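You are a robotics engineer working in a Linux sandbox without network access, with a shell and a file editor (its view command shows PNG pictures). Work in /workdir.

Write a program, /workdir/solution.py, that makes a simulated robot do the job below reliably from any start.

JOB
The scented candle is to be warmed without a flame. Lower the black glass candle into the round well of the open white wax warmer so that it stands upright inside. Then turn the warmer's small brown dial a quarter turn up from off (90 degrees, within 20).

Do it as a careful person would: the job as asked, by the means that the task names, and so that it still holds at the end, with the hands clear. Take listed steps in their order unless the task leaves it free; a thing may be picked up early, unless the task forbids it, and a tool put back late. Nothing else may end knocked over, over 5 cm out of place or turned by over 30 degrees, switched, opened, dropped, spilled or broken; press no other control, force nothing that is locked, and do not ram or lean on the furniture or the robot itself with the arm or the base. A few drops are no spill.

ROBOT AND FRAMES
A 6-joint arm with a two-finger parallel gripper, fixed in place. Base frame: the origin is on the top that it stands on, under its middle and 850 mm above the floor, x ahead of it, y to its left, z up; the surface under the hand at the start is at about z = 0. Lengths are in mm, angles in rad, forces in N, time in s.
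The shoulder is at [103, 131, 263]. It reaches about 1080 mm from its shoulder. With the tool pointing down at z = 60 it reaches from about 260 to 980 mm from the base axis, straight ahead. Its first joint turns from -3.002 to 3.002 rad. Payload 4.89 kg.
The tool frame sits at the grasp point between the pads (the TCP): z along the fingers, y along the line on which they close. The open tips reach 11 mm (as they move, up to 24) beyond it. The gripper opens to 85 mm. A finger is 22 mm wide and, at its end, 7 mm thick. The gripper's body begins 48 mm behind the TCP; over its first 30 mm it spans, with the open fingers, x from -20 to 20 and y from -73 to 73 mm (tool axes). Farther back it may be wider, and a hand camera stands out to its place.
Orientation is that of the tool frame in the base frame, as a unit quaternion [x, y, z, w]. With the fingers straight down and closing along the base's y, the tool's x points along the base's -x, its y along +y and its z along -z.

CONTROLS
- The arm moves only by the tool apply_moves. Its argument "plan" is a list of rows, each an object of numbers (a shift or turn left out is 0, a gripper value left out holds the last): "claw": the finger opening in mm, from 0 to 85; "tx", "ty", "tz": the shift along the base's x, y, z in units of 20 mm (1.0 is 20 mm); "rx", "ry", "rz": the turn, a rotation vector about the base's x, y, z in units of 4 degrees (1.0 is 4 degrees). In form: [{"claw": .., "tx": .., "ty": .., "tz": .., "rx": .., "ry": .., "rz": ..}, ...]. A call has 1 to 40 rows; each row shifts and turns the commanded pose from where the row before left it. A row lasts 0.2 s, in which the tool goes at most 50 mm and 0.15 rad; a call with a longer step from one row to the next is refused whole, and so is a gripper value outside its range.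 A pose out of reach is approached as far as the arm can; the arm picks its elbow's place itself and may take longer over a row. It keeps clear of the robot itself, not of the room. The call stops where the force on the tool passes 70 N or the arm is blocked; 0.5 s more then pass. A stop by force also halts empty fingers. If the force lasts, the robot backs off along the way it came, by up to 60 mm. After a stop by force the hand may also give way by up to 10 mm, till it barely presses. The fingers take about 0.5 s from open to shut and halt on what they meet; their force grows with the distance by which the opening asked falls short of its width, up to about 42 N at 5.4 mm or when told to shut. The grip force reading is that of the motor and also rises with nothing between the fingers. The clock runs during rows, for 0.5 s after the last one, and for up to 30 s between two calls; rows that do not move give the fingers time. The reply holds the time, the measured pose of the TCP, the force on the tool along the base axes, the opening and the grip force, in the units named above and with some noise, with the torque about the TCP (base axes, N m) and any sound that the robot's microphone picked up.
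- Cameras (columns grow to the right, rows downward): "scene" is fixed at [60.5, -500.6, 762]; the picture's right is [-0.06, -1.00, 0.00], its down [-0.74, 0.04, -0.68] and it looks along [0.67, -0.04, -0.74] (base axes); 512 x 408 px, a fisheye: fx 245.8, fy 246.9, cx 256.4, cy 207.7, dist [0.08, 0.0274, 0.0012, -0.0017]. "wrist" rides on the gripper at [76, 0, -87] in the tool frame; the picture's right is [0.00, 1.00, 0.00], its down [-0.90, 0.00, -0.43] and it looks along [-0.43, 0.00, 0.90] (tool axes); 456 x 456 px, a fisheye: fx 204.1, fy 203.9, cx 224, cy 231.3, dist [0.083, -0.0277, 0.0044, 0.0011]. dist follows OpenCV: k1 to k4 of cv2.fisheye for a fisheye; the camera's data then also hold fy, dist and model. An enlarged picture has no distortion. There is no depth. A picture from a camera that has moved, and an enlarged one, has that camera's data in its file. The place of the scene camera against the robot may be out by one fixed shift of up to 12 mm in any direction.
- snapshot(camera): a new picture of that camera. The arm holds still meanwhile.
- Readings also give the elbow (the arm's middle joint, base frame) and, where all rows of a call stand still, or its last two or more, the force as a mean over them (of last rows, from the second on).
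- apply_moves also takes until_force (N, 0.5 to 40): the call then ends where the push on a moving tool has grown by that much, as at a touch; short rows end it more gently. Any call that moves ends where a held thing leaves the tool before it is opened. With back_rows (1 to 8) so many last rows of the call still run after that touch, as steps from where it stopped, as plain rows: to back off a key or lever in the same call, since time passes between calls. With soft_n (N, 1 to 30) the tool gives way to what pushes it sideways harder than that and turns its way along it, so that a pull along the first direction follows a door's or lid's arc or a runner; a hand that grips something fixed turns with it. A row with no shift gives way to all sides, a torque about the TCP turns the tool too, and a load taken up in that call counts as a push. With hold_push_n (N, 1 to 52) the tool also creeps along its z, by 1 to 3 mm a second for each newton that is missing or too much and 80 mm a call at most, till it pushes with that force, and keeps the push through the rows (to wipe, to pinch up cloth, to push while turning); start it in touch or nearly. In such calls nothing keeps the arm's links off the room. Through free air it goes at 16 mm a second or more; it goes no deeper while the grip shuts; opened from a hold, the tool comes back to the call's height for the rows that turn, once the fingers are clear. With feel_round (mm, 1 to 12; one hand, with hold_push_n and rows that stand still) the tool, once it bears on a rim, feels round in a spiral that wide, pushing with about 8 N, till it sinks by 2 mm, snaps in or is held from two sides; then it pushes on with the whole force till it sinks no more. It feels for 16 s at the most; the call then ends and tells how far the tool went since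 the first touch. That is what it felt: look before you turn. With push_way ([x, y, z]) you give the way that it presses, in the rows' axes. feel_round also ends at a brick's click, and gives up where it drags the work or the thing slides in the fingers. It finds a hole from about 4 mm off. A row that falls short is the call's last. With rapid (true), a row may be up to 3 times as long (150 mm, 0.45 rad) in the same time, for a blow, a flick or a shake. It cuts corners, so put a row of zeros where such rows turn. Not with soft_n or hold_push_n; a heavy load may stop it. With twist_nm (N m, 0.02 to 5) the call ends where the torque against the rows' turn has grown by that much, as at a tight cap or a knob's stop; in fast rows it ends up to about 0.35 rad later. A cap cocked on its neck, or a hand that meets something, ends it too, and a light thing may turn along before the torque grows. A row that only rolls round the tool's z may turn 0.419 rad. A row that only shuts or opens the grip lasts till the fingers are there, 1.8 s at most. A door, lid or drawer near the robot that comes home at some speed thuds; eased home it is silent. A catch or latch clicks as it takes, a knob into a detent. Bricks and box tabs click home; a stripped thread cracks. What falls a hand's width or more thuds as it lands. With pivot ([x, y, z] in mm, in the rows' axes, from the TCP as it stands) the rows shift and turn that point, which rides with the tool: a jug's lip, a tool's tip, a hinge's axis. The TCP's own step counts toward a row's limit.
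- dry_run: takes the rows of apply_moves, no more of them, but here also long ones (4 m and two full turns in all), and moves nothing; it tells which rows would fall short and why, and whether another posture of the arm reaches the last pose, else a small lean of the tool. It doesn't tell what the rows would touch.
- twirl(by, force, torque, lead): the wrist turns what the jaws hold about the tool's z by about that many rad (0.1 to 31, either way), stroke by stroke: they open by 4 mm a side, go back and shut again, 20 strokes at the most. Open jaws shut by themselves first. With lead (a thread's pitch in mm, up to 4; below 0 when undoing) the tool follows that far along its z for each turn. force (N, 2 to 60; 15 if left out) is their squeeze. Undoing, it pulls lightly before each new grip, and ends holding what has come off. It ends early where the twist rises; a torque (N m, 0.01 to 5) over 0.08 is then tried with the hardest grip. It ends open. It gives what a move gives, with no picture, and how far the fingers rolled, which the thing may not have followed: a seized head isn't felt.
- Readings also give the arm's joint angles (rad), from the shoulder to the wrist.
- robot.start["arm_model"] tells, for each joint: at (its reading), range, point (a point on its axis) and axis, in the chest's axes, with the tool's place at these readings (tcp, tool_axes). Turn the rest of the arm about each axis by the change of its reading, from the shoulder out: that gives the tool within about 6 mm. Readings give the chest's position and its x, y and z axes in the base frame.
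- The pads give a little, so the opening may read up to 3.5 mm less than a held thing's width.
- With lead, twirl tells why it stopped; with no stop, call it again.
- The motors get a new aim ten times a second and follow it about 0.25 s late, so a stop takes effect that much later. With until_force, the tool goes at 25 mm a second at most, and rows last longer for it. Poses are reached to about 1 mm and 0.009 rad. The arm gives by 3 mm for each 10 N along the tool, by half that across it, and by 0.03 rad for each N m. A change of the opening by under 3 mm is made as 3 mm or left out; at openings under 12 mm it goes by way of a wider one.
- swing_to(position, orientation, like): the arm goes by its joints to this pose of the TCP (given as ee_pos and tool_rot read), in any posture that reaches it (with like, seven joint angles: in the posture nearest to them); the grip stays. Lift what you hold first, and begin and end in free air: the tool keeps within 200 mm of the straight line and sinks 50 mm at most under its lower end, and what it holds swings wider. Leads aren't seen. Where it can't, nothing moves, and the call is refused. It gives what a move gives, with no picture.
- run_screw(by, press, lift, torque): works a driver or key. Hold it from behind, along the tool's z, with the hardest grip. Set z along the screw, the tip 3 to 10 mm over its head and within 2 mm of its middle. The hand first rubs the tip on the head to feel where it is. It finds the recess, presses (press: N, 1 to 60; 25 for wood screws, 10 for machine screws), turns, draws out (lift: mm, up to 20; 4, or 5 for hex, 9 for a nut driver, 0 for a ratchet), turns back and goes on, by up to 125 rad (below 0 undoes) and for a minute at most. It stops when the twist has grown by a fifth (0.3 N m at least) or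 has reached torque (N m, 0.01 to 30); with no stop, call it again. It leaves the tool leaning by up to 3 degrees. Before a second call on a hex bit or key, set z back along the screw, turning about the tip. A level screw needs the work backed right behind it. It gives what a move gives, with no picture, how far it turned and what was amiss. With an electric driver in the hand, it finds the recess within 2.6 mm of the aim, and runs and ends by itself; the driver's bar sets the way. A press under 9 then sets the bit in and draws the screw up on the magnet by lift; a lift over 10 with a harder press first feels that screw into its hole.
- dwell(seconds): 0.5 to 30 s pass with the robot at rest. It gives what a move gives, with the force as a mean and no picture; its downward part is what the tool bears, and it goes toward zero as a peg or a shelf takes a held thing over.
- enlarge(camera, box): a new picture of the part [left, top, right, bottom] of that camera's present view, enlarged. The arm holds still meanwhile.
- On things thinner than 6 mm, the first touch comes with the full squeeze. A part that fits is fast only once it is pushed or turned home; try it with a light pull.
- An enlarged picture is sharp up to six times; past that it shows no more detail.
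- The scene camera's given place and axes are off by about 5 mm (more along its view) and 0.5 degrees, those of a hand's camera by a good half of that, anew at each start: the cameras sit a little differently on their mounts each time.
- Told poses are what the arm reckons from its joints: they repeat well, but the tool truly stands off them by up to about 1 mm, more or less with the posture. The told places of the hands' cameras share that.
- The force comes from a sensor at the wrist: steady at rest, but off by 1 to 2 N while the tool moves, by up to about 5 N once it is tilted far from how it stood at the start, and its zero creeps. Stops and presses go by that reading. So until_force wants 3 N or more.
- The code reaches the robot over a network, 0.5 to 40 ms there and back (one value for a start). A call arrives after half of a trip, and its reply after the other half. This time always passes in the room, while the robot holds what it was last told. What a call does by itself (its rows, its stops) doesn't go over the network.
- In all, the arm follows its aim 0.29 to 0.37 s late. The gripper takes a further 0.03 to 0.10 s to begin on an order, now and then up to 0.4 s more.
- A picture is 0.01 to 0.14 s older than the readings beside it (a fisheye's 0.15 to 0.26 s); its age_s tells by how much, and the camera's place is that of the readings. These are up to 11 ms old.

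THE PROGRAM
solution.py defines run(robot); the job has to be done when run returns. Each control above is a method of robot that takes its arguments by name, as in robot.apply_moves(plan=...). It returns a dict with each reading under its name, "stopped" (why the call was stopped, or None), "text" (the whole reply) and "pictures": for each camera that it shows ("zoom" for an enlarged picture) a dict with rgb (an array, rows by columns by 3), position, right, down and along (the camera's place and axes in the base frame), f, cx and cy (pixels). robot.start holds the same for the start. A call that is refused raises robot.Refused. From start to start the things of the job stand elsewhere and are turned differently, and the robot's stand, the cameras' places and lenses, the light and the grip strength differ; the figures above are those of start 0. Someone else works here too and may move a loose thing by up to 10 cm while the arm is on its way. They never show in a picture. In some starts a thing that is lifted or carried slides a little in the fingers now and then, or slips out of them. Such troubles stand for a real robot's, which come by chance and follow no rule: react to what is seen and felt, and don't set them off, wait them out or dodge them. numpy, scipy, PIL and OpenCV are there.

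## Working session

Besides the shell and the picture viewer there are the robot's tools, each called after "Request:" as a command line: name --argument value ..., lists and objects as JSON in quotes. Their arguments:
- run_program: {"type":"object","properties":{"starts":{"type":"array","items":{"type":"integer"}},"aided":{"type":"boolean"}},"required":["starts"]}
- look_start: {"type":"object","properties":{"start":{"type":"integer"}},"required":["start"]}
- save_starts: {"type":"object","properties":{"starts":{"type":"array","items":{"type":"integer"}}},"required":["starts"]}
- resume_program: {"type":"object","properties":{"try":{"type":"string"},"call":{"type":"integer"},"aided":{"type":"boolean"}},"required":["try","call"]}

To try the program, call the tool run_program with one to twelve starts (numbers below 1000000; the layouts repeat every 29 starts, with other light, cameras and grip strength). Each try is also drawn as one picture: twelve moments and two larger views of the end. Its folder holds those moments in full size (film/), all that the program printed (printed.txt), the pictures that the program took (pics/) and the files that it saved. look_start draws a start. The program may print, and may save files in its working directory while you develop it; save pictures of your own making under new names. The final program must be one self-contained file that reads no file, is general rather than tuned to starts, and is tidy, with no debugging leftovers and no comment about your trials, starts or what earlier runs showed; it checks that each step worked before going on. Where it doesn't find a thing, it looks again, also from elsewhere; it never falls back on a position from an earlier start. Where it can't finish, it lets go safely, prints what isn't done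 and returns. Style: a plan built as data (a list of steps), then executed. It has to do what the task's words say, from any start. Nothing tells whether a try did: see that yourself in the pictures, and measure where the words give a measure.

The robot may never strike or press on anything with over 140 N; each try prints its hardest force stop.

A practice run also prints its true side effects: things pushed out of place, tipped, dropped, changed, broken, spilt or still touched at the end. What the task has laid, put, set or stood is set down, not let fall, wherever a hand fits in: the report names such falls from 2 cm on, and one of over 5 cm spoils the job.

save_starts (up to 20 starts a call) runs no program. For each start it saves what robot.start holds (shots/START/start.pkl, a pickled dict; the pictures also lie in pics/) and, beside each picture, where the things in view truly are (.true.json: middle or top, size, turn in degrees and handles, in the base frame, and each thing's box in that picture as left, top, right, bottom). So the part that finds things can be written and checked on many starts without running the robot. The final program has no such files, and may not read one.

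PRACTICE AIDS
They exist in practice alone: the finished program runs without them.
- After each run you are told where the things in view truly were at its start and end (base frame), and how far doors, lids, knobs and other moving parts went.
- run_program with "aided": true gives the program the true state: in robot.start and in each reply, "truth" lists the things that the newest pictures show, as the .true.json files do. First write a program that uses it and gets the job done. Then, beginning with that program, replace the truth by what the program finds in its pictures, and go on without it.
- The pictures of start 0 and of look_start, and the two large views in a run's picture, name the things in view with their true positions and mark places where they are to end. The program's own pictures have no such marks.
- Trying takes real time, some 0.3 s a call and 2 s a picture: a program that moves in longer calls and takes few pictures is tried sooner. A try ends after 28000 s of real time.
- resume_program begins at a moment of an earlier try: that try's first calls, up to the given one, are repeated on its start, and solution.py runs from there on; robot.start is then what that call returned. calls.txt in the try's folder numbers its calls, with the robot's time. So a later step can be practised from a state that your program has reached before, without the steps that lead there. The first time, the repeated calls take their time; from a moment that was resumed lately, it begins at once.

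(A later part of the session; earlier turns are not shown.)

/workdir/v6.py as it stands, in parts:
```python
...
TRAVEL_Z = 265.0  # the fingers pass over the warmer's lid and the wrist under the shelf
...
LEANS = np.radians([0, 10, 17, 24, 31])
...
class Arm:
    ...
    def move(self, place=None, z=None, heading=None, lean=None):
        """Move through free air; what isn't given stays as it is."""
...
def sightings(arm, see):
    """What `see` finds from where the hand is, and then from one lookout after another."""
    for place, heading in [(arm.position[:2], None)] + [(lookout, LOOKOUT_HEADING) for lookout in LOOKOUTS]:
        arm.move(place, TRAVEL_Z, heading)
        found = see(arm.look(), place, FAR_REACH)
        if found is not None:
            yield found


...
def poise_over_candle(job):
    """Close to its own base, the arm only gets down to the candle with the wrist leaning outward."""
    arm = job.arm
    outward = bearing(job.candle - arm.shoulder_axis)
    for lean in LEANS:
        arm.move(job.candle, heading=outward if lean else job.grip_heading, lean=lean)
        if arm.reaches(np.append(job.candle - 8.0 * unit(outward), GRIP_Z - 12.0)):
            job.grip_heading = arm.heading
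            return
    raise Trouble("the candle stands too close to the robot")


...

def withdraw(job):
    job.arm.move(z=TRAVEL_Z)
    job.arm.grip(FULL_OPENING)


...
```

View /tmp/a.png

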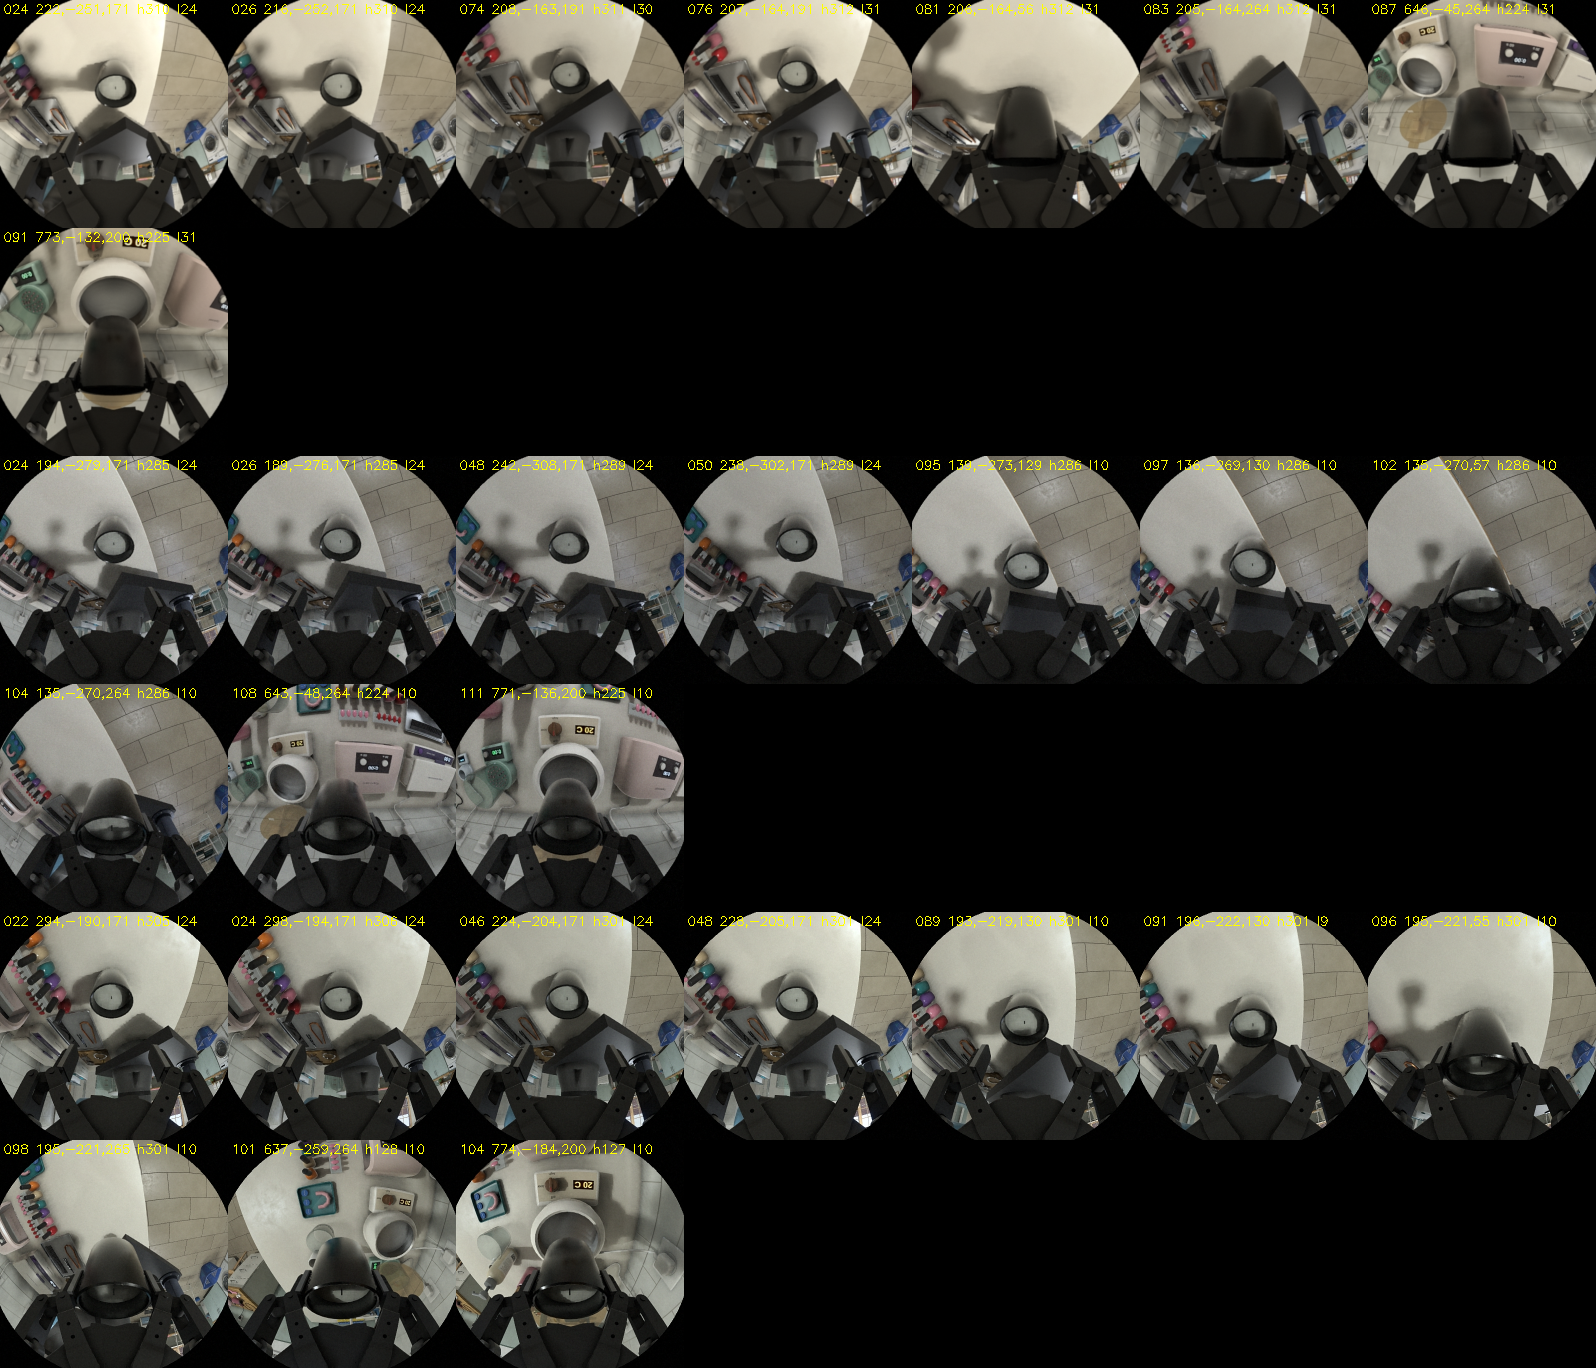

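```bash
cd /workdir && python - <<'E'
s=open('v6.py').read()
def rep(a,b):
    global s
    assert s.count(a)==1,(s.count(a),a)
    s=s.replace(a,b)
rep('''    for lean in LEANS:
        arm.move(job.candle, heading=outward if lean else job.grip_heading, lean=lean)
''','''    for heading, lean in [(job.grip_heading, 0.0)] + [(outward, lean) for lean in LEANS]:
        arm.move(job.candle, heading=heading, lean=lean)
''')
rep('''        withdraw(job)
        arm.move(lean=0.0)
''','''        withdraw(job)
''')
rep('arm.move(place, TRAVEL_Z, heading)','arm.move(place, TRAVEL_Z, heading, lean=0.0)')
rep('''    """Close to its own base, the arm only gets down to the candle with the wrist leaning outward."""''','''    """Take up a pose from which the arm gets down to the candle: near its base, the wrist has to lean outward."""''')
open('v6.py','w').write(s)
E
diff v5.py v6.py; awk 'length>120{print FILENAME": "FNR": "length}' v6.py; cp v6.py solution.py
```

```text
38a39
> VIEW_RISE = 170.0  # per rad of lean, so that the camera still sees the wax over the candle's rim
47a49
> LEANS = np.radians([0, 10, 17, 24, 31])
292c294,297
<     """The robot with its fingers pointing down. Its heading is the tool's x, the side with the camera."""
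---
>     """The robot with its fingers pointing down.
> 
>     Its heading is the tool's x, the side with the camera; a lean tips the wrist over to that side.
>     """
296a302
>         self.lean = 0.0
335,336c341,344
<         shift = goal - self.position
<         count = int(np.ceil(max(np.linalg.norm(shift) / stride, abs(turn) / TURN_STRIDE))) + 2
---
>         rows, rotation = [], self.rotation
>         _, lean, heading = rotation.as_euler("xyz")
>         shift, tip = goal - self.position, self.lean - lean
>         count = int(np.ceil(max(np.linalg.norm(shift) / stride, np.hypot(turn, tip) / TURN_STRIDE))) + 2
338d345
<         rows, rotation, heading = [], self.rotation, self.heading
340,342c347,349
<             heading += share * turn
<             upright = Rotation.from_euler("xz", (np.pi, heading))
<             steps = (*share * shift / 20.0, *np.degrees((upright * rotation.inv()).as_rotvec()) / 4.0)
---
>             lean, heading = lean + share * tip, heading + share * turn
>             aim = Rotation.from_euler("xyz", (np.pi, lean, heading))
>             steps = (*share * shift / 20.0, *np.degrees((aim * rotation.inv()).as_rotvec()) / 4.0)
344c351
<             rotation = upright
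---
>             rotation = aim
355c362,366
<     def move(self, place=None, z=None, heading=None):
---
>     def reaches(self, goal):
>         """Whether the arm would get to a goal without meeting the robot's own body."""
>         return not self.call("dry_run", plan=self.rows_to(goal, 0.0, FREE_STRIDE)).get("would fall short")
> 
>     def move(self, place=None, z=None, heading=None, lean=None):
356a368
>         self.lean = self.lean if lean is None else lean
402c414
<         arm.move(place, TRAVEL_Z, heading)
---
>         arm.move(place, TRAVEL_Z, heading, lean=0.0)
433a446,457
> def poise_over_candle(job):
>     """Take up a pose from which the arm gets down to the candle: near its base, the wrist has to lean outward."""
>     arm = job.arm
>     outward = bearing(job.candle - arm.shoulder_axis)
>     for heading, lean in [(job.grip_heading, 0.0)] + [(outward, lean) for lean in LEANS]:
>         arm.move(job.candle, heading=heading, lean=lean)
>         if arm.reaches(np.append(job.candle - 8.0 * unit(outward), GRIP_Z - 12.0)):
>             job.grip_heading = arm.heading
>             return
>     raise Trouble("the candle stands too close to the robot")
> 
> 
435c459
<     if job.arm.feel_down(z):
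---
>     if job.arm.feel_down(z) or job.arm.position[2] > z + 4.0:
437c461
<         raise Trouble("something is in the way of the fingers")
---
>         raise Trouble("the hand is held up on its way down")
442d465
<     arm.move(job.candle, heading=job.grip_heading)
444c467
<     reach_down(job, CANDLE_VIEW_Z)
---
>     reach_down(job, CANDLE_VIEW_Z + VIEW_RISE * arm.lean)
501c524
<     arm.move(z=HOVER_Z)
---
>     arm.move(z=HOVER_Z, lean=0.0)
586a610
>     Step("bring the hand over the candle", poise_over_candle, 3, find_candle),
```

Request:
run_program --starts '[143,144,145,146,147,148,149,150,155,165]'

```text
start 143: the program ran to its end; ended at 123 s after 70 calls; force stops 0; side effects: none; picture: runs/026_start143/film.png
truly, at the start (base frame, mm): scented candle middle [192.0, -290.0, 39.0], turned -77.0 degrees; wax pot top [770.0, -191.0, 60.0], turned -115.0 degrees; wax warmer dial middle [665.0, -174.0, 61.0], turned to 0.0 degrees (shut 0.0, open 180.0); nail polish bottle middle [460.0, -177.0, 38.0], turned -35.0 degrees; nail polish bottle middle [484.0, -201.0, 38.0], turned -25.0 degrees; brush soap bottle pump middle [670.0, -383.0, 171.0], slid to -0.0 (shut 0.0, open 13.0); nail polish bottle middle [435.0, -152.0, 38.0], turned -45.0 degrees; nail polish bottle middle [414.0, -131.0, 38.0], turned -25.0 degrees; nail polish bottle middle [389.0, -106.0, 38.0], turned -35.0 degrees; cleaning tablet middle [497.0, -259.0, 7.0], turned -45.0 degrees; cleaning tablet middle [518.0, -281.0, 7.0], turned -45.0 degrees; nail polish bottle middle [364.0, -81.0, 38.0], turned -45.0 degrees; cleaning tablet middle [540.0, -302.0, 7.0], turned -45.0 degrees; mouth guard dish middle [541.0, -258.0, 6.0], turned -45.0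 degrees; nail tip stand middle [509.0, -127.0, 17.0], turned -45.0 degrees; mouth guard middle [559.0, -240.0, 10.0], turned -45.0 degrees
truly, at the end (base frame, mm): scented candle middle [769.0, -193.0, 99.0], turned -107.0 degrees; wax pot top [770.0, -191.0, 60.0], turned -115.0 degrees; wax warmer dial middle [665.0, -174.0, 61.0], turned to 90.1 degrees (shut 0.0, open 180.0); wax warmer lid middle [837.0, -222.0, 172.0], turned to 88.0 degrees (shut 0.0, open 88.0); brush soap bottle pump middle [670.0, -383.0, 171.0], slid to -0.0 (shut 0.0, open 13.0); nail lamp sixty second button middle [583.0, -29.0, 98.0], slid to -0.0 (shut 0.0, open 4.0); wax warmer middle [743.0, -179.0, 49.0], turned -115.0 degrees; nail lamp thirty second button middle [544.0, 11.0, 98.0], slid to -0.0 (shut 0.0, open 4.0); mouth guard middle [559.0, -240.0, 10.0], turned -45.0 degrees; brush soap bottle middle [675.0, -378.0, 73.0], turned -45.0 degrees; nail lamp middle [583.0, 11.0, 48.0], turned -45.0 degrees; soaking cup middle [622.0, -339.0, 35.0], turned -45.0 degrees; make-up brush middle [755.0, -404.0, 82.0], turned -45.0 degrees; nail tip stand middle [509.0, -127.0, 17.0], turned -45.0 degrees; nail polish bottle middle [484.0, -201.0, 38.0], turned -25.0 degrees; mouth guard dish middle [541.0, -258.0, 6.0], turned -45.0 degrees
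truly, parts that move: wax warmer dial turns from 0 (shut) to 180 (open) degrees: 0 at the start, 0 to 90.1 on the way, 90.1 at the end; brush soap bottle pump slides from 0 (shut) to 13 (open) mm: -0 at the start, -0 to -0 on the way, -0 at the end; wax warmer lid turns from 0 (shut) to 88 (open) degrees: 88 at the start, 88 to 88 on the way, 88 at the end; nail lamp sixty second button slides from 0 (shut) to 4 (open) mm: -0 at the start, -0 to -0 on the way, -0 at the end; brush washer start button slides from 0 (shut) to 4 (open) mm: -0 at the start, -0 to -0 on the way, -0 at the end; nail lamp thirty second button slides from 0 (shut) to 4 (open) mm: -0 at the start, -0 to -0 on the way, -0 at the end
Could not grip the candle: the candle is no longer where it was seen.
Done: the candle stands in the well and the dial is seen at 90 degrees.

start 144: the program ran to its end; ended at 193 s after 112 calls; force stops 0; side effects: none; picture: runs/026_start144/film.png
truly, at the start (base frame, mm): scented candle middle [404.0, -341.0, 39.0], turned 10.0 degrees; wax pot top [711.0, -117.0, 60.0], turned -31.0 degrees; wax warmer dial middle [682.0, -219.0, 61.0], turned to 0.0 degrees (shut 0.0, open 180.0); brush soap bottle pump middle [635.0, -348.0, 171.0], slid to -0.0 (shut 0.0, open 13.0); rinsing cup middle [619.0, -392.0, 30.0], turned -45.0 degrees; brush soap bottle middle [640.0, -343.0, 73.0], turned -45.0 degrees; cleaning tablet middle [504.0, -267.0, 7.0], turned -45.0 degrees
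truly, at the end (base frame, mm): scented candle middle [711.0, -117.0, 99.0], turned 27.0 degrees; wax pot top [711.0, -117.0, 60.0], turned -31.0 degrees; wax warmer dial middle [682.0, -219.0, 61.0], turned to 90.3 degrees (shut 0.0, open 180.0); brush soap bottle pump middle [635.0, -348.0, 171.0], slid to -0.0 (shut 0.0, open 13.0); wax warmer lid middle [748.0, -54.0, 172.0], turned to 88.0 degrees (shut 0.0, open 88.0); make-up brush middle [719.0, -369.0, 82.0], turned -45.0 degrees; make-up brush middle [759.0, -358.0, 82.0], turned -45.0 degrees; brush soap bottle middle [640.0, -343.0, 73.0], turned -45.0 degrees; wax warmer middle [695.0, -142.0, 49.0], turned -31.0 degrees; make-up brush middle [749.0, -398.0, 82.0], turned -45.0 degrees; soaking cup middle [587.0, -304.0, 35.0], turned -45.0 degrees; brush pot middle [742.0, -375.0, 43.0], turned -45.0 degrees; brush washer start button middle [845.0, -303.0, 37.0], slid to -0.0 (shut 0.0, open 4.0); brush washer middle [862.0, -255.0, 63.0], turned -45.0 degrees; mouth guard middle [523.0, -205.0, 10.0], turned -45.0 degrees; rinsing cup middle [619.0, -392.0, 30.0], turned -45.0 degrees
truly, parts that move: wax warmer dial turns from 0 (shut) to 180 (open) degrees: 0 at the start, 0 to 90.3 on the way, 90.3 at the end; brush soap bottle pump slides from 0 (shut) to 13 (open) mm: -0 at the start, -0 to -0 on the way, -0 at the end; wax warmer lid turns from 0 (shut) to 88 (open) degrees: 88 at the start, 88 to 88 on the way, 88 at the end; nail lamp sixty second button slides from 0 (shut) to 4 (open) mm: -0 at the start, -0 to -0 on the way, -0 at the end; nail lamp thirty second button slides from 0 (shut) to 4 (open) mm: -0 at the start, -0 to -0 on the way, -0 at the end; brush washer start button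 slides from 0 (shut) to 4 (open) mm: -0 at the start, -0 to -0 on the way, -0 at the end
Could not grip the candle: the candle is no longer where it was seen.
Could not lift the candle: the candle has slipped out of the fingers.
Could not lift the candle: the candle has slid toward the fingertips.
Done: the candle stands in the well and the dial is seen at 90 degrees.

start 145: the program ran to its end; ended at 106 s after 58 calls; force stops 0; side effects: none; picture: runs/026_start145/film.png
truly, at the start (base frame, mm): scented candle middle [191.0, -281.0, 39.0], turned 94.0 degrees; wax pot top [771.0, -134.0, 60.0], turned -45.0 degrees; wax warmer dial middle [718.0, -227.0, 61.0], turned to 0.0 degrees (shut 0.0, open 180.0); cleaning tablet middle [497.0, -260.0, 7.0], turned -45.0 degrees; nail polish bottle middle [484.0, -202.0, 38.0], turned -25.0 degrees; nail polish bottle middle [460.0, -177.0, 38.0], turned -35.0 degrees; cleaning tablet middle [518.0, -281.0, 7.0], turned -45.0 degrees; nail polish bottle middle [435.0, -152.0, 38.0], turned -45.0 degrees; cleaning tablet middle [540.0, -302.0, 7.0], turned -45.0 degrees; nail polish bottle middle [414.0, -131.0, 38.0], turned -25.0 degrees; brush soap bottle pump middle [670.0, -383.0, 171.0], slid to -0.0 (shut 0.0, open 13.0); nail polish bottle middle [389.0, -106.0, 38.0], turned -35.0 degrees; mouth guard dish middle [541.0, -258.0, 6.0], turned -45.0 degrees
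truly, at the end (base frame, mm): scented candle middle [771.0, -136.0, 99.0], turned 81.0 degrees; wax pot top [771.0, -135.0, 60.0], turned -45.0 degrees; wax warmer dial middle [718.0, -228.0, 61.0], turned to 90.5 degrees (shut 0.0, open 180.0); brush soap bottle pump middle [670.0, -383.0, 171.0], slid to -0.0 (shut 0.0, open 13.0); wax warmer lid middle [822.0, -83.0, 172.0], turned to 88.0 degrees (shut 0.0, open 88.0); make-up brush middle [755.0, -405.0, 82.0], turned -45.0 degrees; make-up brush middle [795.0, -393.0, 82.0], turned -45.0 degrees; wax warmer middle [750.0, -156.0, 49.0], turned -45.0 degrees; brush soap bottle middle [675.0, -378.0, 73.0], turned -45.0 degrees; make-up brush middle [784.0, -433.0, 82.0], turned -45.0 degrees; soaking cup middle [622.0, -339.0, 35.0], turned -45.0 degrees; wax warmer plug middle [946.0, -72.0, 150.0], turned -45.0 degrees; nail lamp sixty second button middle [583.0, -29.0, 98.0], slid to -0.0 (shut 0.0, open 4.0); brush pot middle [778.0, -410.0, 43.0], turned -45.0 degrees; mouth guard middle [559.0, -240.0, 10.0], turned -45.0 degrees; brush washer start button middle [880.0, -339.0, 37.0], slid to -0.0 (shut 0.0, open 4.0)
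truly, parts that move: wax warmer dial turns from 0 (shut) to 180 (open) degrees: 0 at the start, 0 to 90.5 on the way, 90.5 at the end; brush soap bottle pump slides from 0 (shut) to 13 (open) mm: -0 at the start, -0 to -0 on the way, -0 at the end; wax warmer lid turns from 0 (shut) to 88 (open) degrees: 88 at the start, 88 to 88 on the way, 88 at the end; nail lamp sixty second button slides from 0 (shut) to 4 (open) mm: -0 at the start, -0 to -0 on the way, -0 at the end; nail lamp thirty second button slides from 0 (shut) to 4 (open) mm: -0 at the start, -0 to -0 on the way, -0 at the end; top bench drawer slides from 0 (shut) to 400 (open) mm: 0 at the start, 0 to 0 on the way, 0 at the end; brush washer start button slides from 0 (shut) to 4 (open) mm: -0 at the start, -0 to -0 on the way, -0 at the end
Done: the candle stands in the well and the dial is seen at 90 degrees.

start 146: the program ran to its end; ended at 96 s after 56 calls; force stops 0; side effects: none; picture: runs/026_start146/film.png
truly, at the start (base frame, mm): scented candle middle [357.0, -249.0, 39.0], turned 72.0 degrees; wax pot top [783.0, -162.0, 60.0], turned -40.0 degrees; wax warmer dial middle [738.0, -258.0, 61.0], turned to 0.0 degrees (shut 0.0, open 180.0); nail lamp sixty second button middle [583.0, -29.0, 98.0], slid to -0.0 (shut 0.0, open 4.0); nail lamp thirty second button middle [544.0, 11.0, 98.0], slid to -0.0 (shut 0.0, open 4.0); brush soap bottle pump middle [670.0, -383.0, 171.0], slid to -0.0 (shut 0.0, open 13.0); nail polish bottle middle [484.0, -201.0, 38.0], turned -25.0 degrees; nail polish bottle middle [460.0, -177.0, 38.0], turned -35.0 degrees; nail tip stand middle [509.0, -127.0, 17.0], turned -45.0 degrees; nail polish bottle middle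 [435.0, -152.0, 38.0], turned -45.0 degrees; nail polish bottle middle [414.0, -131.0, 38.0], turned -25.0 degrees; nail lamp middle [583.0, 11.0, 48.0], turned -45.0 degrees; mouth guard middle [559.0, -240.0, 10.0], turned -45.0 degrees; wax warmer lid middle [830.0, -106.0, 172.0], turned to 88.0 degrees (shut 0.0, open 88.0); cleaning tablet middle [497.0, -259.0, 7.0], turned -45.0 degrees; nail polish bottle middle [389.0, -106.0, 38.0], turned -35.0 degrees
truly, at the end (base frame, mm): scented candle middle [783.0, -164.0, 99.0], turned 96.0 degrees; wax pot top [783.0, -162.0, 60.0], turned -40.0 degrees; wax warmer dial middle [738.0, -258.0, 61.0], turned to 90.0 degrees (shut 0.0, open 180.0); brush soap bottle pump middle [670.0, -383.0, 171.0], slid to -0.0 (shut 0.0, open 13.0); wax warmer lid middle [830.0, -106.0, 172.0], turned to 88.0 degrees (shut 0.0, open 88.0); make-up brush middle [795.0, -393.0, 82.0], turned -45.0 degrees; make-up brush middle [755.0, -404.0, 82.0], turned -45.0 degrees; brush soap bottle middle [675.0, -378.0, 73.0], turned -45.0 degrees; wax warmer middle [764.0, -184.0, 49.0], turned -40.0 degrees; make-up brush middle [784.0, -433.0, 82.0], turned -45.0 degrees; soaking cup middle [622.0, -339.0, 35.0], turned -45.0 degrees; brush pot middle [778.0, -410.0, 43.0], turned -45.0 degrees; brush washer start button middle [881.0, -338.0, 37.0], slid to -0.0 (shut 0.0, open 4.0); brush washer middle [897.0, -290.0, 63.0], turned -45.0 degrees; wax warmer plug middle [946.0, -72.0, 150.0], turned -45.0 degrees; rinsing cup middle [654.0, -428.0, 30.0], turned -45.0 degrees
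truly, parts that move: wax warmer dial turns from 0 (shut) to 180 (open) degrees: 0 at the start, 0 to 90 on the way, 90 at the end; nail lamp sixty second button slides from 0 (shut) to 4 (open) mm: -0 at the start, -0 to -0 on the way, -0 at the end; nail lamp thirty second button slides from 0 (shut) to 4 (open) mm: -0 at the start, -0 to -0 on the way, -0 at the end; brush soap bottle pump slides from 0 (shut) to 13 (open) mm: -0 at the start, -0 to -0 on the way, -0 at the end; wax warmer lid turns from 0 (shut) to 88 (open) degrees: 88 at the start, 88 to 88 on the way, 88 at the end; brush washer start button slides from 0 (shut) to 4 (open) mm: -0 at the start, -0 to -0 on the way, -0 at the end
Done: the candle stands in the well and the dial is seen at 90 degrees.

start 147: the program ran to its end; ended at 96 s after 54 calls; force stops 0; side effects: none; picture: runs/026_start147/film.png
truly, at the start (base frame, mm): scented candle middle [299.0, -310.0, 39.0], turned -64.0 degrees; wax pot top [744.0, -156.0, 60.0], turned 38.0 degrees; wax warmer dial middle [829.0, -220.0, 61.0], turned to 0.0 degrees (shut 0.0, open 180.0); nail lamp thirty second button middle [544.0, 11.0, 98.0], slid to -0.0 (shut 0.0, open 4.0); nail lamp sixty second button middle [583.0, -29.0, 98.0], slid to -0.0 (shut 0.0, open 4.0); wax warmer lid middle [698.0, -98.0, 172.0], turned to 88.0 degrees (shut 0.0, open 88.0); nail lamp middle [583.0, 11.0, 48.0], turned -45.0 degrees; day cream jar middle [651.0, 61.0, 624.0], turned -45.0 degrees; clay mask tube middle [591.0, 101.0, 660.0], turned 141.0 degrees; uv steriliser start button middle [410.0, 85.0, 43.0], slid to -0.0 (shut 0.0, open 4.0); cotton buds box middle [536.0, 171.0, 643.0], turned -47.0 degrees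; nail tip stand middle [438.0, -56.0, 17.0], turned -45.0 degrees; serum bottle middle [623.0, 136.0, 655.0], turned -132.0 degrees; nail polish bottle middle [389.0, -106.0, 38.0], turned -35.0 degrees; nail polish bottle middle [414.0, -131.0, 38.0], turned -25.0 degrees; nail polish bottle middle [364.0, -81.0, 38.0], turned -45.0 degrees
truly, at the end (base frame, mm): scented candle middle [743.0, -157.0, 99.0], turned 37.0 degrees; wax warmer dial middle [829.0, -220.0, 61.0], turned to 89.8 degrees (shut 0.0, open 180.0); wax warmer lid middle [698.0, -98.0, 172.0], turned to 88.0 degrees (shut 0.0, open 88.0); wax warmer plug middle [946.0, -72.0, 150.0], turned -45.0 degrees; make-up brush middle [795.0, -393.0, 82.0], turned -45.0 degrees; wax warmer middle [762.0, -179.0, 49.0], turned 38.0 degrees; brush soap bottle pump middle [670.0, -383.0, 171.0], slid to -0.0 (shut 0.0, open 13.0); brush washer middle [897.0, -290.0, 63.0], turned -45.0 degrees; make-up brush middle [755.0, -404.0, 82.0], turned -45.0 degrees; wax warmer cord middle [828.0, -68.0, 52.0]; brush washer start button middle [881.0, -338.0, 37.0], slid to -0.0 (shut 0.0, open 4.0); brush washer plug middle [1074.0, -199.0, 150.0], turned -45.0 degrees; make-up brush middle [784.0, -433.0, 82.0], turned -45.0 degrees; brush soap bottle middle [675.0, -378.0, 73.0], turned -45.0 degrees; brush pot middle [778.0, -410.0, 43.0], turned -45.0 degrees; brush washer cord middle [1028.0, -211.0, 29.0]
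truly, parts that move: wax warmer dial turns from 0 (shut) to 180 (open) degrees: 0 at the start, 0 to 89.8 on the way, 89.8 at the end; nail lamp thirty second button slides from 0 (shut) to 4 (open) mm: -0 at the start, -0 to -0 on the way, -0 at the end; nail lamp sixty second button slides from 0 (shut) to 4 (open) mm: -0 at the start, -0 to -0 on the way, -0 at the end; wax warmer lid turns from 0 (shut) to 88 (open) degrees: 88 at the start, 88 to 88 on the way, 88 at the end; uv steriliser start button slides from 0 (shut) to 4 (open) mm: -0 at the start, -0 to -0 on the way, -0 at the end; brush soap bottle pump slides from 0 (shut) to 13 (open) mm: -0 at the start, -0 to -0 on the way, -0 at the end; brush washer start button slides from 0 (shut) to 4 (open) mm: -0 at the start, -0 to -0 on the way, -0 at the end
Done: the candle stands in the well and the dial is seen at 90 degrees.

start 148: the program ran to its end; ended at 101 s after 58 calls; force stops 0; side effects: none; picture: runs/026_start148/film.png
truly, at the start (base frame, mm): scented candle middle [396.0, -520.0, 39.0], turned 107.0 degrees; wax warmer dial middle [784.0, -308.0, 61.0], turned to 0.0 degrees (shut 0.0, open 180.0); nail lamp thirty second button middle [579.0, -25.0, 98.0], slid to -0.0 (shut 0.0, open 4.0); nail lamp sixty second button middle [619.0, -64.0, 98.0], slid to -0.0 (shut 0.0, open 4.0); day cream jar middle [686.0, 26.0, 624.0], turned -45.0 degrees; nail lamp middle [619.0, -25.0, 48.0], turned -45.0 degrees; uv steriliser plug middle [642.0, 232.0, 150.0], turned -45.0 degrees; clay mask tube middle [627.0, 66.0, 660.0], turned 141.0 degrees; cotton buds box middle [571.0, 136.0, 643.0], turned -47.0 degrees; nail lamp plug middle [812.0, 62.0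, 150.0], turned -45.0 degrees; uv steriliser start button middle [445.0, 50.0, 43.0], slid to -0.0 (shut 0.0, open 4.0); night cream jar middle [511.0, 198.0, 624.0], turned -47.0 degrees; uv steriliser lid middle [438.0, 169.0, 64.0], turned to -0.0 degrees (shut 0.0, open 105.0); toothpaste tube middle [725.0, -30.0, 675.0], turned -50.0 degrees; nail tip stand middle [474.0, -92.0, 17.0], turned -45.0 degrees; nail tip stand middle [544.0, -163.0, 17.0], turned -45.0 degrees
truly, at the end (base frame, mm): scented candle middle [827.0, -213.0, 99.0], turned 132.0 degrees; wax warmer dial middle [783.0, -308.0, 61.0], turned to 89.7 degrees (shut 0.0, open 180.0); brush soap bottle pump middle [706.0, -419.0, 171.0], slid to -0.0 (shut 0.0, open 13.0); wax warmer lid middle [874.0, -154.0, 172.0], turned to 88.0 degrees (shut 0.0, open 88.0); make-up brush middle [830.0, -429.0, 82.0], turned -45.0 degrees; make-up brush middle [790.0, -440.0, 82.0], turned -45.0 degrees; make-up brush middle [819.0, -469.0, 82.0], turned -45.0 degrees; brush soap bottle middle [711.0, -414.0, 73.0], turned -45.0 degrees; wax warmer middle [808.0, -234.0, 49.0], turned -39.0 degrees; brush pot middle [813.0, -445.0, 43.0], turned -45.0 degrees; brush washer start button middle [916.0, -374.0, 37.0], slid to -0.0 (shut 0.0, open 4.0); soaking cup middle [658.0, -375.0, 35.0], turned -45.0 degrees; brush washer middle [933.0, -326.0, 63.0], turned -45.0 degrees; wax warmer plug middle [982.0, -107.0, 150.0], turned -45.0 degrees; rinsing cup middle [689.0, -463.0, 30.0], turned -45.0 degrees; mouth guard middle [594.0, -276.0, 10.0], turned -45.0 degrees
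truly, parts that move: wax warmer dial turns from 0 (shut) to 180 (open) degrees: 0 at the start, 0 to 89.7 on the way, 89.7 at the end; nail lamp thirty second button slides from 0 (shut) to 4 (open) mm: -0 at the start, -0 to -0 on the way, -0 at the end; nail lamp sixty second button slides from 0 (shut) to 4 (open) mm: -0 at the start, -0 to -0 on the way, -0 at the end; uv steriliser start button slides from 0 (shut) to 4 (open) mm: -0 at the start, -0 to -0 on the way, -0 at the end; uv steriliser lid turns from 0 (shut) to 105 (open) degrees: -0 at the start, -0 to -0 on the way, -0 at the end; brush soap bottle pump slides from 0 (shut) to 13 (open) mm: -0 at the start, -0 to -0 on the way, -0 at the end; wax warmer lid turns from 0 (shut) to 88 (open) degrees: 88 at the start, 88 to 88 on the way, 88 at the end; brush washer start button slides from 0 (shut) to 4 (open) mm: -0 at the start, -0 to -0 on the way, -0 at the end
Done: the candle stands in the well and the dial is seen at 90 degrees.

start 149: the program ran to its end; ended at 96 s after 56 calls; force stops 0; side effects: none; picture: runs/026_start149/film.png
truly, at the start (base frame, mm): scented candle middle [519.0, -403.0, 39.0], turned 104.0 degrees; wax pot top [806.0, -169.0, 60.0], turned -45.0 degrees; wax warmer dial middle [753.0, -262.0, 61.0], turned to 0.0 degrees (shut 0.0, open 180.0); nail lamp thirty second button middle [579.0, -24.0, 98.0], slid to -0.0 (shut 0.0, open 4.0); nail lamp sixty second button middle [619.0, -64.0, 98.0], slid to -0.0 (shut 0.0, open 4.0); nail polish bottle middle [449.0, -166.0, 38.0], turned -25.0 degrees; nail polish bottle middle [424.0, -141.0, 38.0], turned -35.0 degrees; nail polish bottle middle [470.0, -187.0, 38.0], turned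 -45.0 degrees; nail polish bottle middle [400.0, -117.0, 38.0], turned -45.0 degrees; nail polish bottle middle [495.0, -212.0, 38.0], turned -35.0 degrees; nail tip stand middle [474.0, -92.0, 17.0], turned -45.0 degrees; nail polish bottle middle [520.0, -237.0, 38.0], turned -25.0 degrees; nail tip stand middle [545.0, -162.0, 17.0], turned -45.0 degrees; uv steriliser start button middle [445.0, 50.0, 43.0], slid to -0.0 (shut 0.0, open 4.0); nail lamp middle [619.0, -24.0, 48.0], turned -45.0 degrees; cleaning tablet middle [533.0, -295.0, 7.0], turned -45.0 degrees
truly, at the end (base frame, mm): scented candle middle [807.0, -172.0, 99.0], turned 95.0 degrees; wax warmer dial middle [753.0, -262.0, 61.0], turned to 89.2 degrees (shut 0.0, open 180.0); brush soap bottle pump middle [706.0, -418.0, 171.0], slid to -0.0 (shut 0.0, open 13.0); wax warmer lid middle [858.0, -118.0, 172.0], turned to 88.0 degrees (shut 0.0, open 88.0); make-up brush middle [790.0, -440.0, 82.0], turned -45.0 degrees; wax warmer middle [785.0, -190.0, 49.0], turned -45.0 degrees; make-up brush middle [830.0, -428.0, 82.0], turned -45.0 degrees; brush soap bottle middle [711.0, -413.0, 73.0], turned -45.0 degrees; make-up brush middle [820.0, -468.0, 82.0], turned -45.0 degrees; soaking cup middle [658.0, -375.0, 35.0], turned -45.0 degrees; nail lamp sixty second button middle [619.0, -64.0, 98.0], slid to -0.0 (shut 0.0, open 4.0); wax warmer plug middle [982.0, -107.0, 150.0], turned -45.0 degrees; brush pot middle [813.0, -445.0, 43.0], turned -45.0 degrees; mouth guard middle [594.0, -276.0, 10.0], turned -45.0 degrees; brush washer start button middle [916.0, -374.0, 37.0], slid to -0.0 (shut 0.0, open 4.0); brush washer middle [933.0, -326.0, 63.0], turned -45.0 degrees
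truly, parts that move: wax warmer dial turns from 0 (shut) to 180 (open) degrees: 0 at the start, 0 to 89.2 on the way, 89.2 at the end; nail lamp thirty second button slides from 0 (shut) to 4 (open) mm: -0 at the start, -0 to -0 on the way, -0 at the end; nail lamp sixty second button slides from 0 (shut) to 4 (open) mm: -0 at the start, -0 to -0 on the way, -0 at the end; uv steriliser start button slides from 0 (shut) to 4 (open) mm: -0 at the start, -0 to -0 on the way, -0 at the end; wax warmer lid turns from 0 (shut) to 88 (open) degrees: 88 at the start, 87.9 to 88 on the way, 88 at the end; brush soap bottle pump slides from 0 (shut) to 13 (open) mm: -0 at the start, -0 to -0 on the way, -0 at the end; brush washer start button slides from 0 (shut) to 4 (open) mm: -0 at the start, -0 to -0 on the way, -0 at the end
Done: the candle stands in the well and the dial is seen at 90 degrees.

start 150: the program ran to its end; ended at 151 s after 89 calls; force stops 0; side effects: none; picture: runs/026_start150/film.png
truly, at the start (base frame, mm): scented candle middle [356.0, -267.0, 39.0], turned -124.0 degrees; wax pot top [771.0, -134.0, 60.0], turned -45.0 degrees; wax warmer dial middle [718.0, -227.0, 61.0], turned to 0.0 degrees (shut 0.0, open 180.0)
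truly, at the end (base frame, mm): scented candle middle [771.0, -134.0, 99.0], turned -107.0 degrees; wax pot top [771.0, -134.0, 60.0], turned -45.0 degrees; wax warmer dial middle [718.0, -227.0, 61.0], turned to 90.0 degrees (shut 0.0, open 180.0); brush soap bottle pump middle [670.0, -383.0, 171.0], slid to -0.0 (shut 0.0, open 13.0); wax warmer lid middle [822.0, -83.0, 172.0], turned to 88.0 degrees (shut 0.0, open 88.0); make-up brush middle [755.0, -405.0, 82.0], turned -45.0 degrees; wax warmer middle [750.0, -155.0, 49.0], turned -45.0 degrees; make-up brush middle [795.0, -393.0, 82.0], turned -45.0 degrees; brush soap bottle middle [675.0, -378.0, 73.0], turned -45.0 degrees; make-up brush middle [784.0, -433.0, 82.0], turned -45.0 degrees; soaking cup middle [622.0, -339.0, 35.0], turned -45.0 degrees; nail lamp sixty second button middle [583.0, -29.0, 98.0], slid to -0.0 (shut 0.0, open 4.0); wax warmer plug middle [946.0, -72.0, 150.0], turned -45.0 degrees; brush pot middle [778.0, -410.0, 43.0], turned -45.0 degrees; mouth guard middle [559.0, -240.0, 10.0], turned -45.0 degrees; brush washer start button middle [880.0, -339.0, 37.0], slid to -0.0 (shut 0.0, open 4.0)
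truly, parts that move: wax warmer dial turns from 0 (shut) to 180 (open) degrees: 0 at the start, 0 to 90 on the way, 90 at the end; brush soap bottle pump slides from 0 (shut) to 13 (open) mm: -0 at the start, -0 to -0 on the way, -0 at the end; wax warmer lid turns from 0 (shut) to 88 (open) degrees: 88 at the start, 88 to 88 on the way, 88 at the end; nail lamp sixty second button slides from 0 (shut) to 4 (open) mm: -0 at the start, -0 to -0 on the way, -0 at the end; nail lamp thirty second button slides from 0 (shut) to 4 (open) mm: -0 at the start, -0 to -0 on the way, -0 at the end; top bench drawer slides from 0 (shut) to 400 (open) mm: 0 at the start, 0 to 0 on the way, 0 at the end; brush washer start button slides from 0 (shut) to 4 (open) mm: -0 at the start, -0 to -0 on the way, -0 at the end
Could not grip the candle: the candle is no longer where it was seen.
Could not lift the candle: the candle has slipped out of the fingers.
Done: the candle stands in the well and the dial is seen at 90 degrees.

start 155: the program ran to its end; ended at 104 s after 60 calls; force stops 0; side effects: none; picture: runs/026_start155/film.png
truly, at the start (base frame, mm): scented candle middle [149.0, -281.0, 39.0], turned -137.0 degrees; wax pot top [735.0, -99.0, 60.0], turned -45.0 degrees; wax warmer dial middle [682.0, -191.0, 61.0], turned to 0.0 degrees (shut 0.0, open 180.0); brush soap bottle pump middle [635.0, -348.0, 171.0], slid to -0.0 (shut 0.0, open 13.0); wax warmer lid middle [787.0, -47.0, 172.0], turned to 88.0 degrees (shut 0.0, open 88.0); toothpaste tube middle [655.0, 41.0, 675.0], turned -50.0 degrees; cotton pad pack middle [712.0, 3.0, 675.0], turned -45.0 degrees; day cream jar middle [615.0, 97.0, 624.0], turned -45.0 degrees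; nail lamp sixty second button middle [548.0, 7.0, 98.0], slid to -0.0 (shut 0.0, open 4.0); mouthwash bottle middle [798.0, -96.0, 700.0], turned 140.0 degrees; night cream jar middle [663.0, 146.0, 624.0], turned -47.0 degrees; nail lamp thirty second button middle [508.0, 46.0, 98.0], slid to -0.0 (shut 0.0, open 4.0); wax warmer middle [714.0, -120.0, 49.0], turned -45.0 degrees; clay mask tube middle [556.0, 137.0, 660.0], turned 141.0 degrees; make-up brush middle [720.0, -369.0, 82.0], turned -45.0 degrees; brush soap bottle middle [640.0, -343.0, 73.0], turned -45.0 degrees
truly, at the end (base frame, mm): scented candle middle [737.0, -100.0, 99.0], turned -150.0 degrees; wax pot top [735.0, -99.0, 60.0], turned -45.0 degrees; wax warmer dial middle [682.0, -191.0, 61.0], turned to 89.7 degrees (shut 0.0, open 180.0); brush soap bottle pump middle [635.0, -348.0, 171.0], slid to -0.0 (shut 0.0, open 13.0); wax warmer lid middle [787.0, -47.0, 172.0], turned to 88.0 degrees (shut 0.0, open 88.0); make-up brush middle [720.0, -369.0, 82.0], turned -45.0 degrees; wax warmer middle [714.0, -120.0, 49.0], turned -45.0 degrees; make-up brush middle [759.0, -358.0, 82.0], turned -45.0 degrees; brush soap bottle middle [640.0, -343.0, 73.0], turned -45.0 degrees; make-up brush middle [749.0, -398.0, 82.0], turned -45.0 degrees; soaking cup middle [587.0, -304.0, 35.0], turned -45.0 degrees; nail lamp sixty second button middle [548.0, 7.0, 98.0], slid to -0.0 (shut 0.0, open 4.0); wax warmer plug middle [911.0, -36.0, 150.0], turned -45.0 degrees; brush pot middle [743.0, -374.0, 43.0], turned -45.0 degrees; mouth guard middle [523.0, -205.0, 10.0], turned -45.0 degrees; brush washer start button middle [845.0, -303.0, 37.0], slid to -0.0 (shut 0.0, open 4.0)
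truly, parts that move: wax warmer dial turns from 0 (shut) to 180 (open) degrees: 0 at the start, 0 to 89.7 on the way, 89.7 at the end; brush soap bottle pump slides from 0 (shut) to 13 (open) mm: -0 at the start, -0 to -0 on the way, -0 at the end; wax warmer lid turns from 0 (shut) to 88 (open) degrees: 88 at the start, 88 to 88 on the way, 88 at the end; nail lamp sixty second button slides from 0 (shut) to 4 (open) mm: -0 at the start, -0 to -0 on the way, -0 at the end; nail lamp thirty second button slides from 0 (shut) to 4 (open) mm: -0 at the start, -0 to -0 on the way, -0 at the end; electric toothbrush button slides from 0 (shut) to 4 (open) mm: -0 at the start, -0 to -0 on the way, -0 at the end; brush washer start button slides from 0 (shut) to 4 (open) mm: -0 at the start, -0 to -0 on the way, -0 at the end
Done: the candle stands in the well and the dial is seen at 90 degrees.

start 165: the program ran to its end; ended at 102 s after 58 calls; force stops 0; side effects: none; picture: runs/026_start165/film.png
truly, at the start (base frame, mm): scented candle middle [200.0, -267.0, 39.0], turned 148.0 degrees; wax pot top [771.0, -134.0, 60.0], turned -45.0 degrees; wax warmer dial middle [718.0, -227.0, 61.0], turned to 0.0 degrees (shut 0.0, open 180.0); brush soap bottle pump middle [670.0, -383.0, 171.0], slid to -0.0 (shut 0.0, open 13.0); nail polish bottle middle [484.0, -202.0, 38.0], turned -25.0 degrees; nail polish bottle middle [460.0, -177.0, 38.0], turned -35.0 degrees; nail polish bottle middle [435.0, -152.0, 38.0], turned -45.0 degrees; nail polish bottle middle [414.0, -131.0, 38.0], turned -25.0 degrees; cleaning tablet middle [497.0, -260.0, 7.0], turned -45.0 degrees; cleaning tablet middle [518.0, -281.0, 7.0], turned -45.0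 degrees; nail polish bottle middle [389.0, -106.0, 38.0], turned -35.0 degrees; cleaning tablet middle [540.0, -302.0, 7.0], turned -45.0 degrees; mouth guard dish middle [541.0, -258.0, 6.0], turned -45.0 degrees; mouth guard middle [559.0, -240.0, 10.0], turned -45.0 degrees; nail tip stand middle [509.0, -127.0, 17.0], turned -45.0 degrees; nail polish bottle middle [364.0, -81.0, 38.0], turned -45.0 degrees
truly, at the end (base frame, mm): scented candle middle [771.0, -137.0, 99.0], turned 128.0 degrees; wax pot top [771.0, -135.0, 60.0], turned -44.0 degrees; wax warmer dial middle [719.0, -228.0, 61.0], turned to 90.1 degrees (shut 0.0, open 180.0); brush soap bottle pump middle [670.0, -383.0, 171.0], slid to -0.0 (shut 0.0, open 13.0); wax warmer lid middle [822.0, -83.0, 172.0], turned to 88.0 degrees (shut 0.0, open 88.0); make-up brush middle [755.0, -405.0, 82.0], turned -45.0 degrees; make-up brush middle [795.0, -393.0, 82.0], turned -45.0 degrees; wax warmer middle [750.0, -156.0, 49.0], turned -44.0 degrees; brush soap bottle middle [675.0, -378.0, 73.0], turned -45.0 degrees; make-up brush middle [784.0, -433.0, 82.0], turned -45.0 degrees; soaking cup middle [622.0, -339.0, 35.0], turned -45.0 degrees; wax warmer plug middle [946.0, -72.0, 150.0], turned -45.0 degrees; nail lamp sixty second button middle [583.0, -29.0, 98.0], slid to -0.0 (shut 0.0, open 4.0); brush pot middle [778.0, -410.0, 43.0], turned -45.0 degrees; mouth guard middle [559.0, -240.0, 10.0], turned -45.0 degrees; brush washer start button middle [880.0, -339.0, 37.0], slid to -0.0 (shut 0.0, open 4.0)
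truly, parts that move: wax warmer dial turns from 0 (shut) to 180 (open) degrees: 0 at the start, 0 to 90.1 on the way, 90.1 at the end; brush soap bottle pump slides from 0 (shut) to 13 (open) mm: -0 at the start, -0 to -0 on the way, -0 at the end; wax warmer lid turns from 0 (shut) to 88 (open) degrees: 88 at the start, 88 to 88 on the way, 88 at the end; nail lamp sixty second button slides from 0 (shut) to 4 (open) mm: -0 at the start, -0 to -0 on the way, -0 at the end; nail lamp thirty second button slides from 0 (shut) to 4 (open) mm: -0 at the start, -0 to -0 on the way, -0 at the end; brush washer start button slides from 0 (shut) to 4 (open) mm: -0 at the start, -0 to -0 on the way, -0 at the end
Done: the candle stands in the well and the dial is seen at 88 degrees.
```

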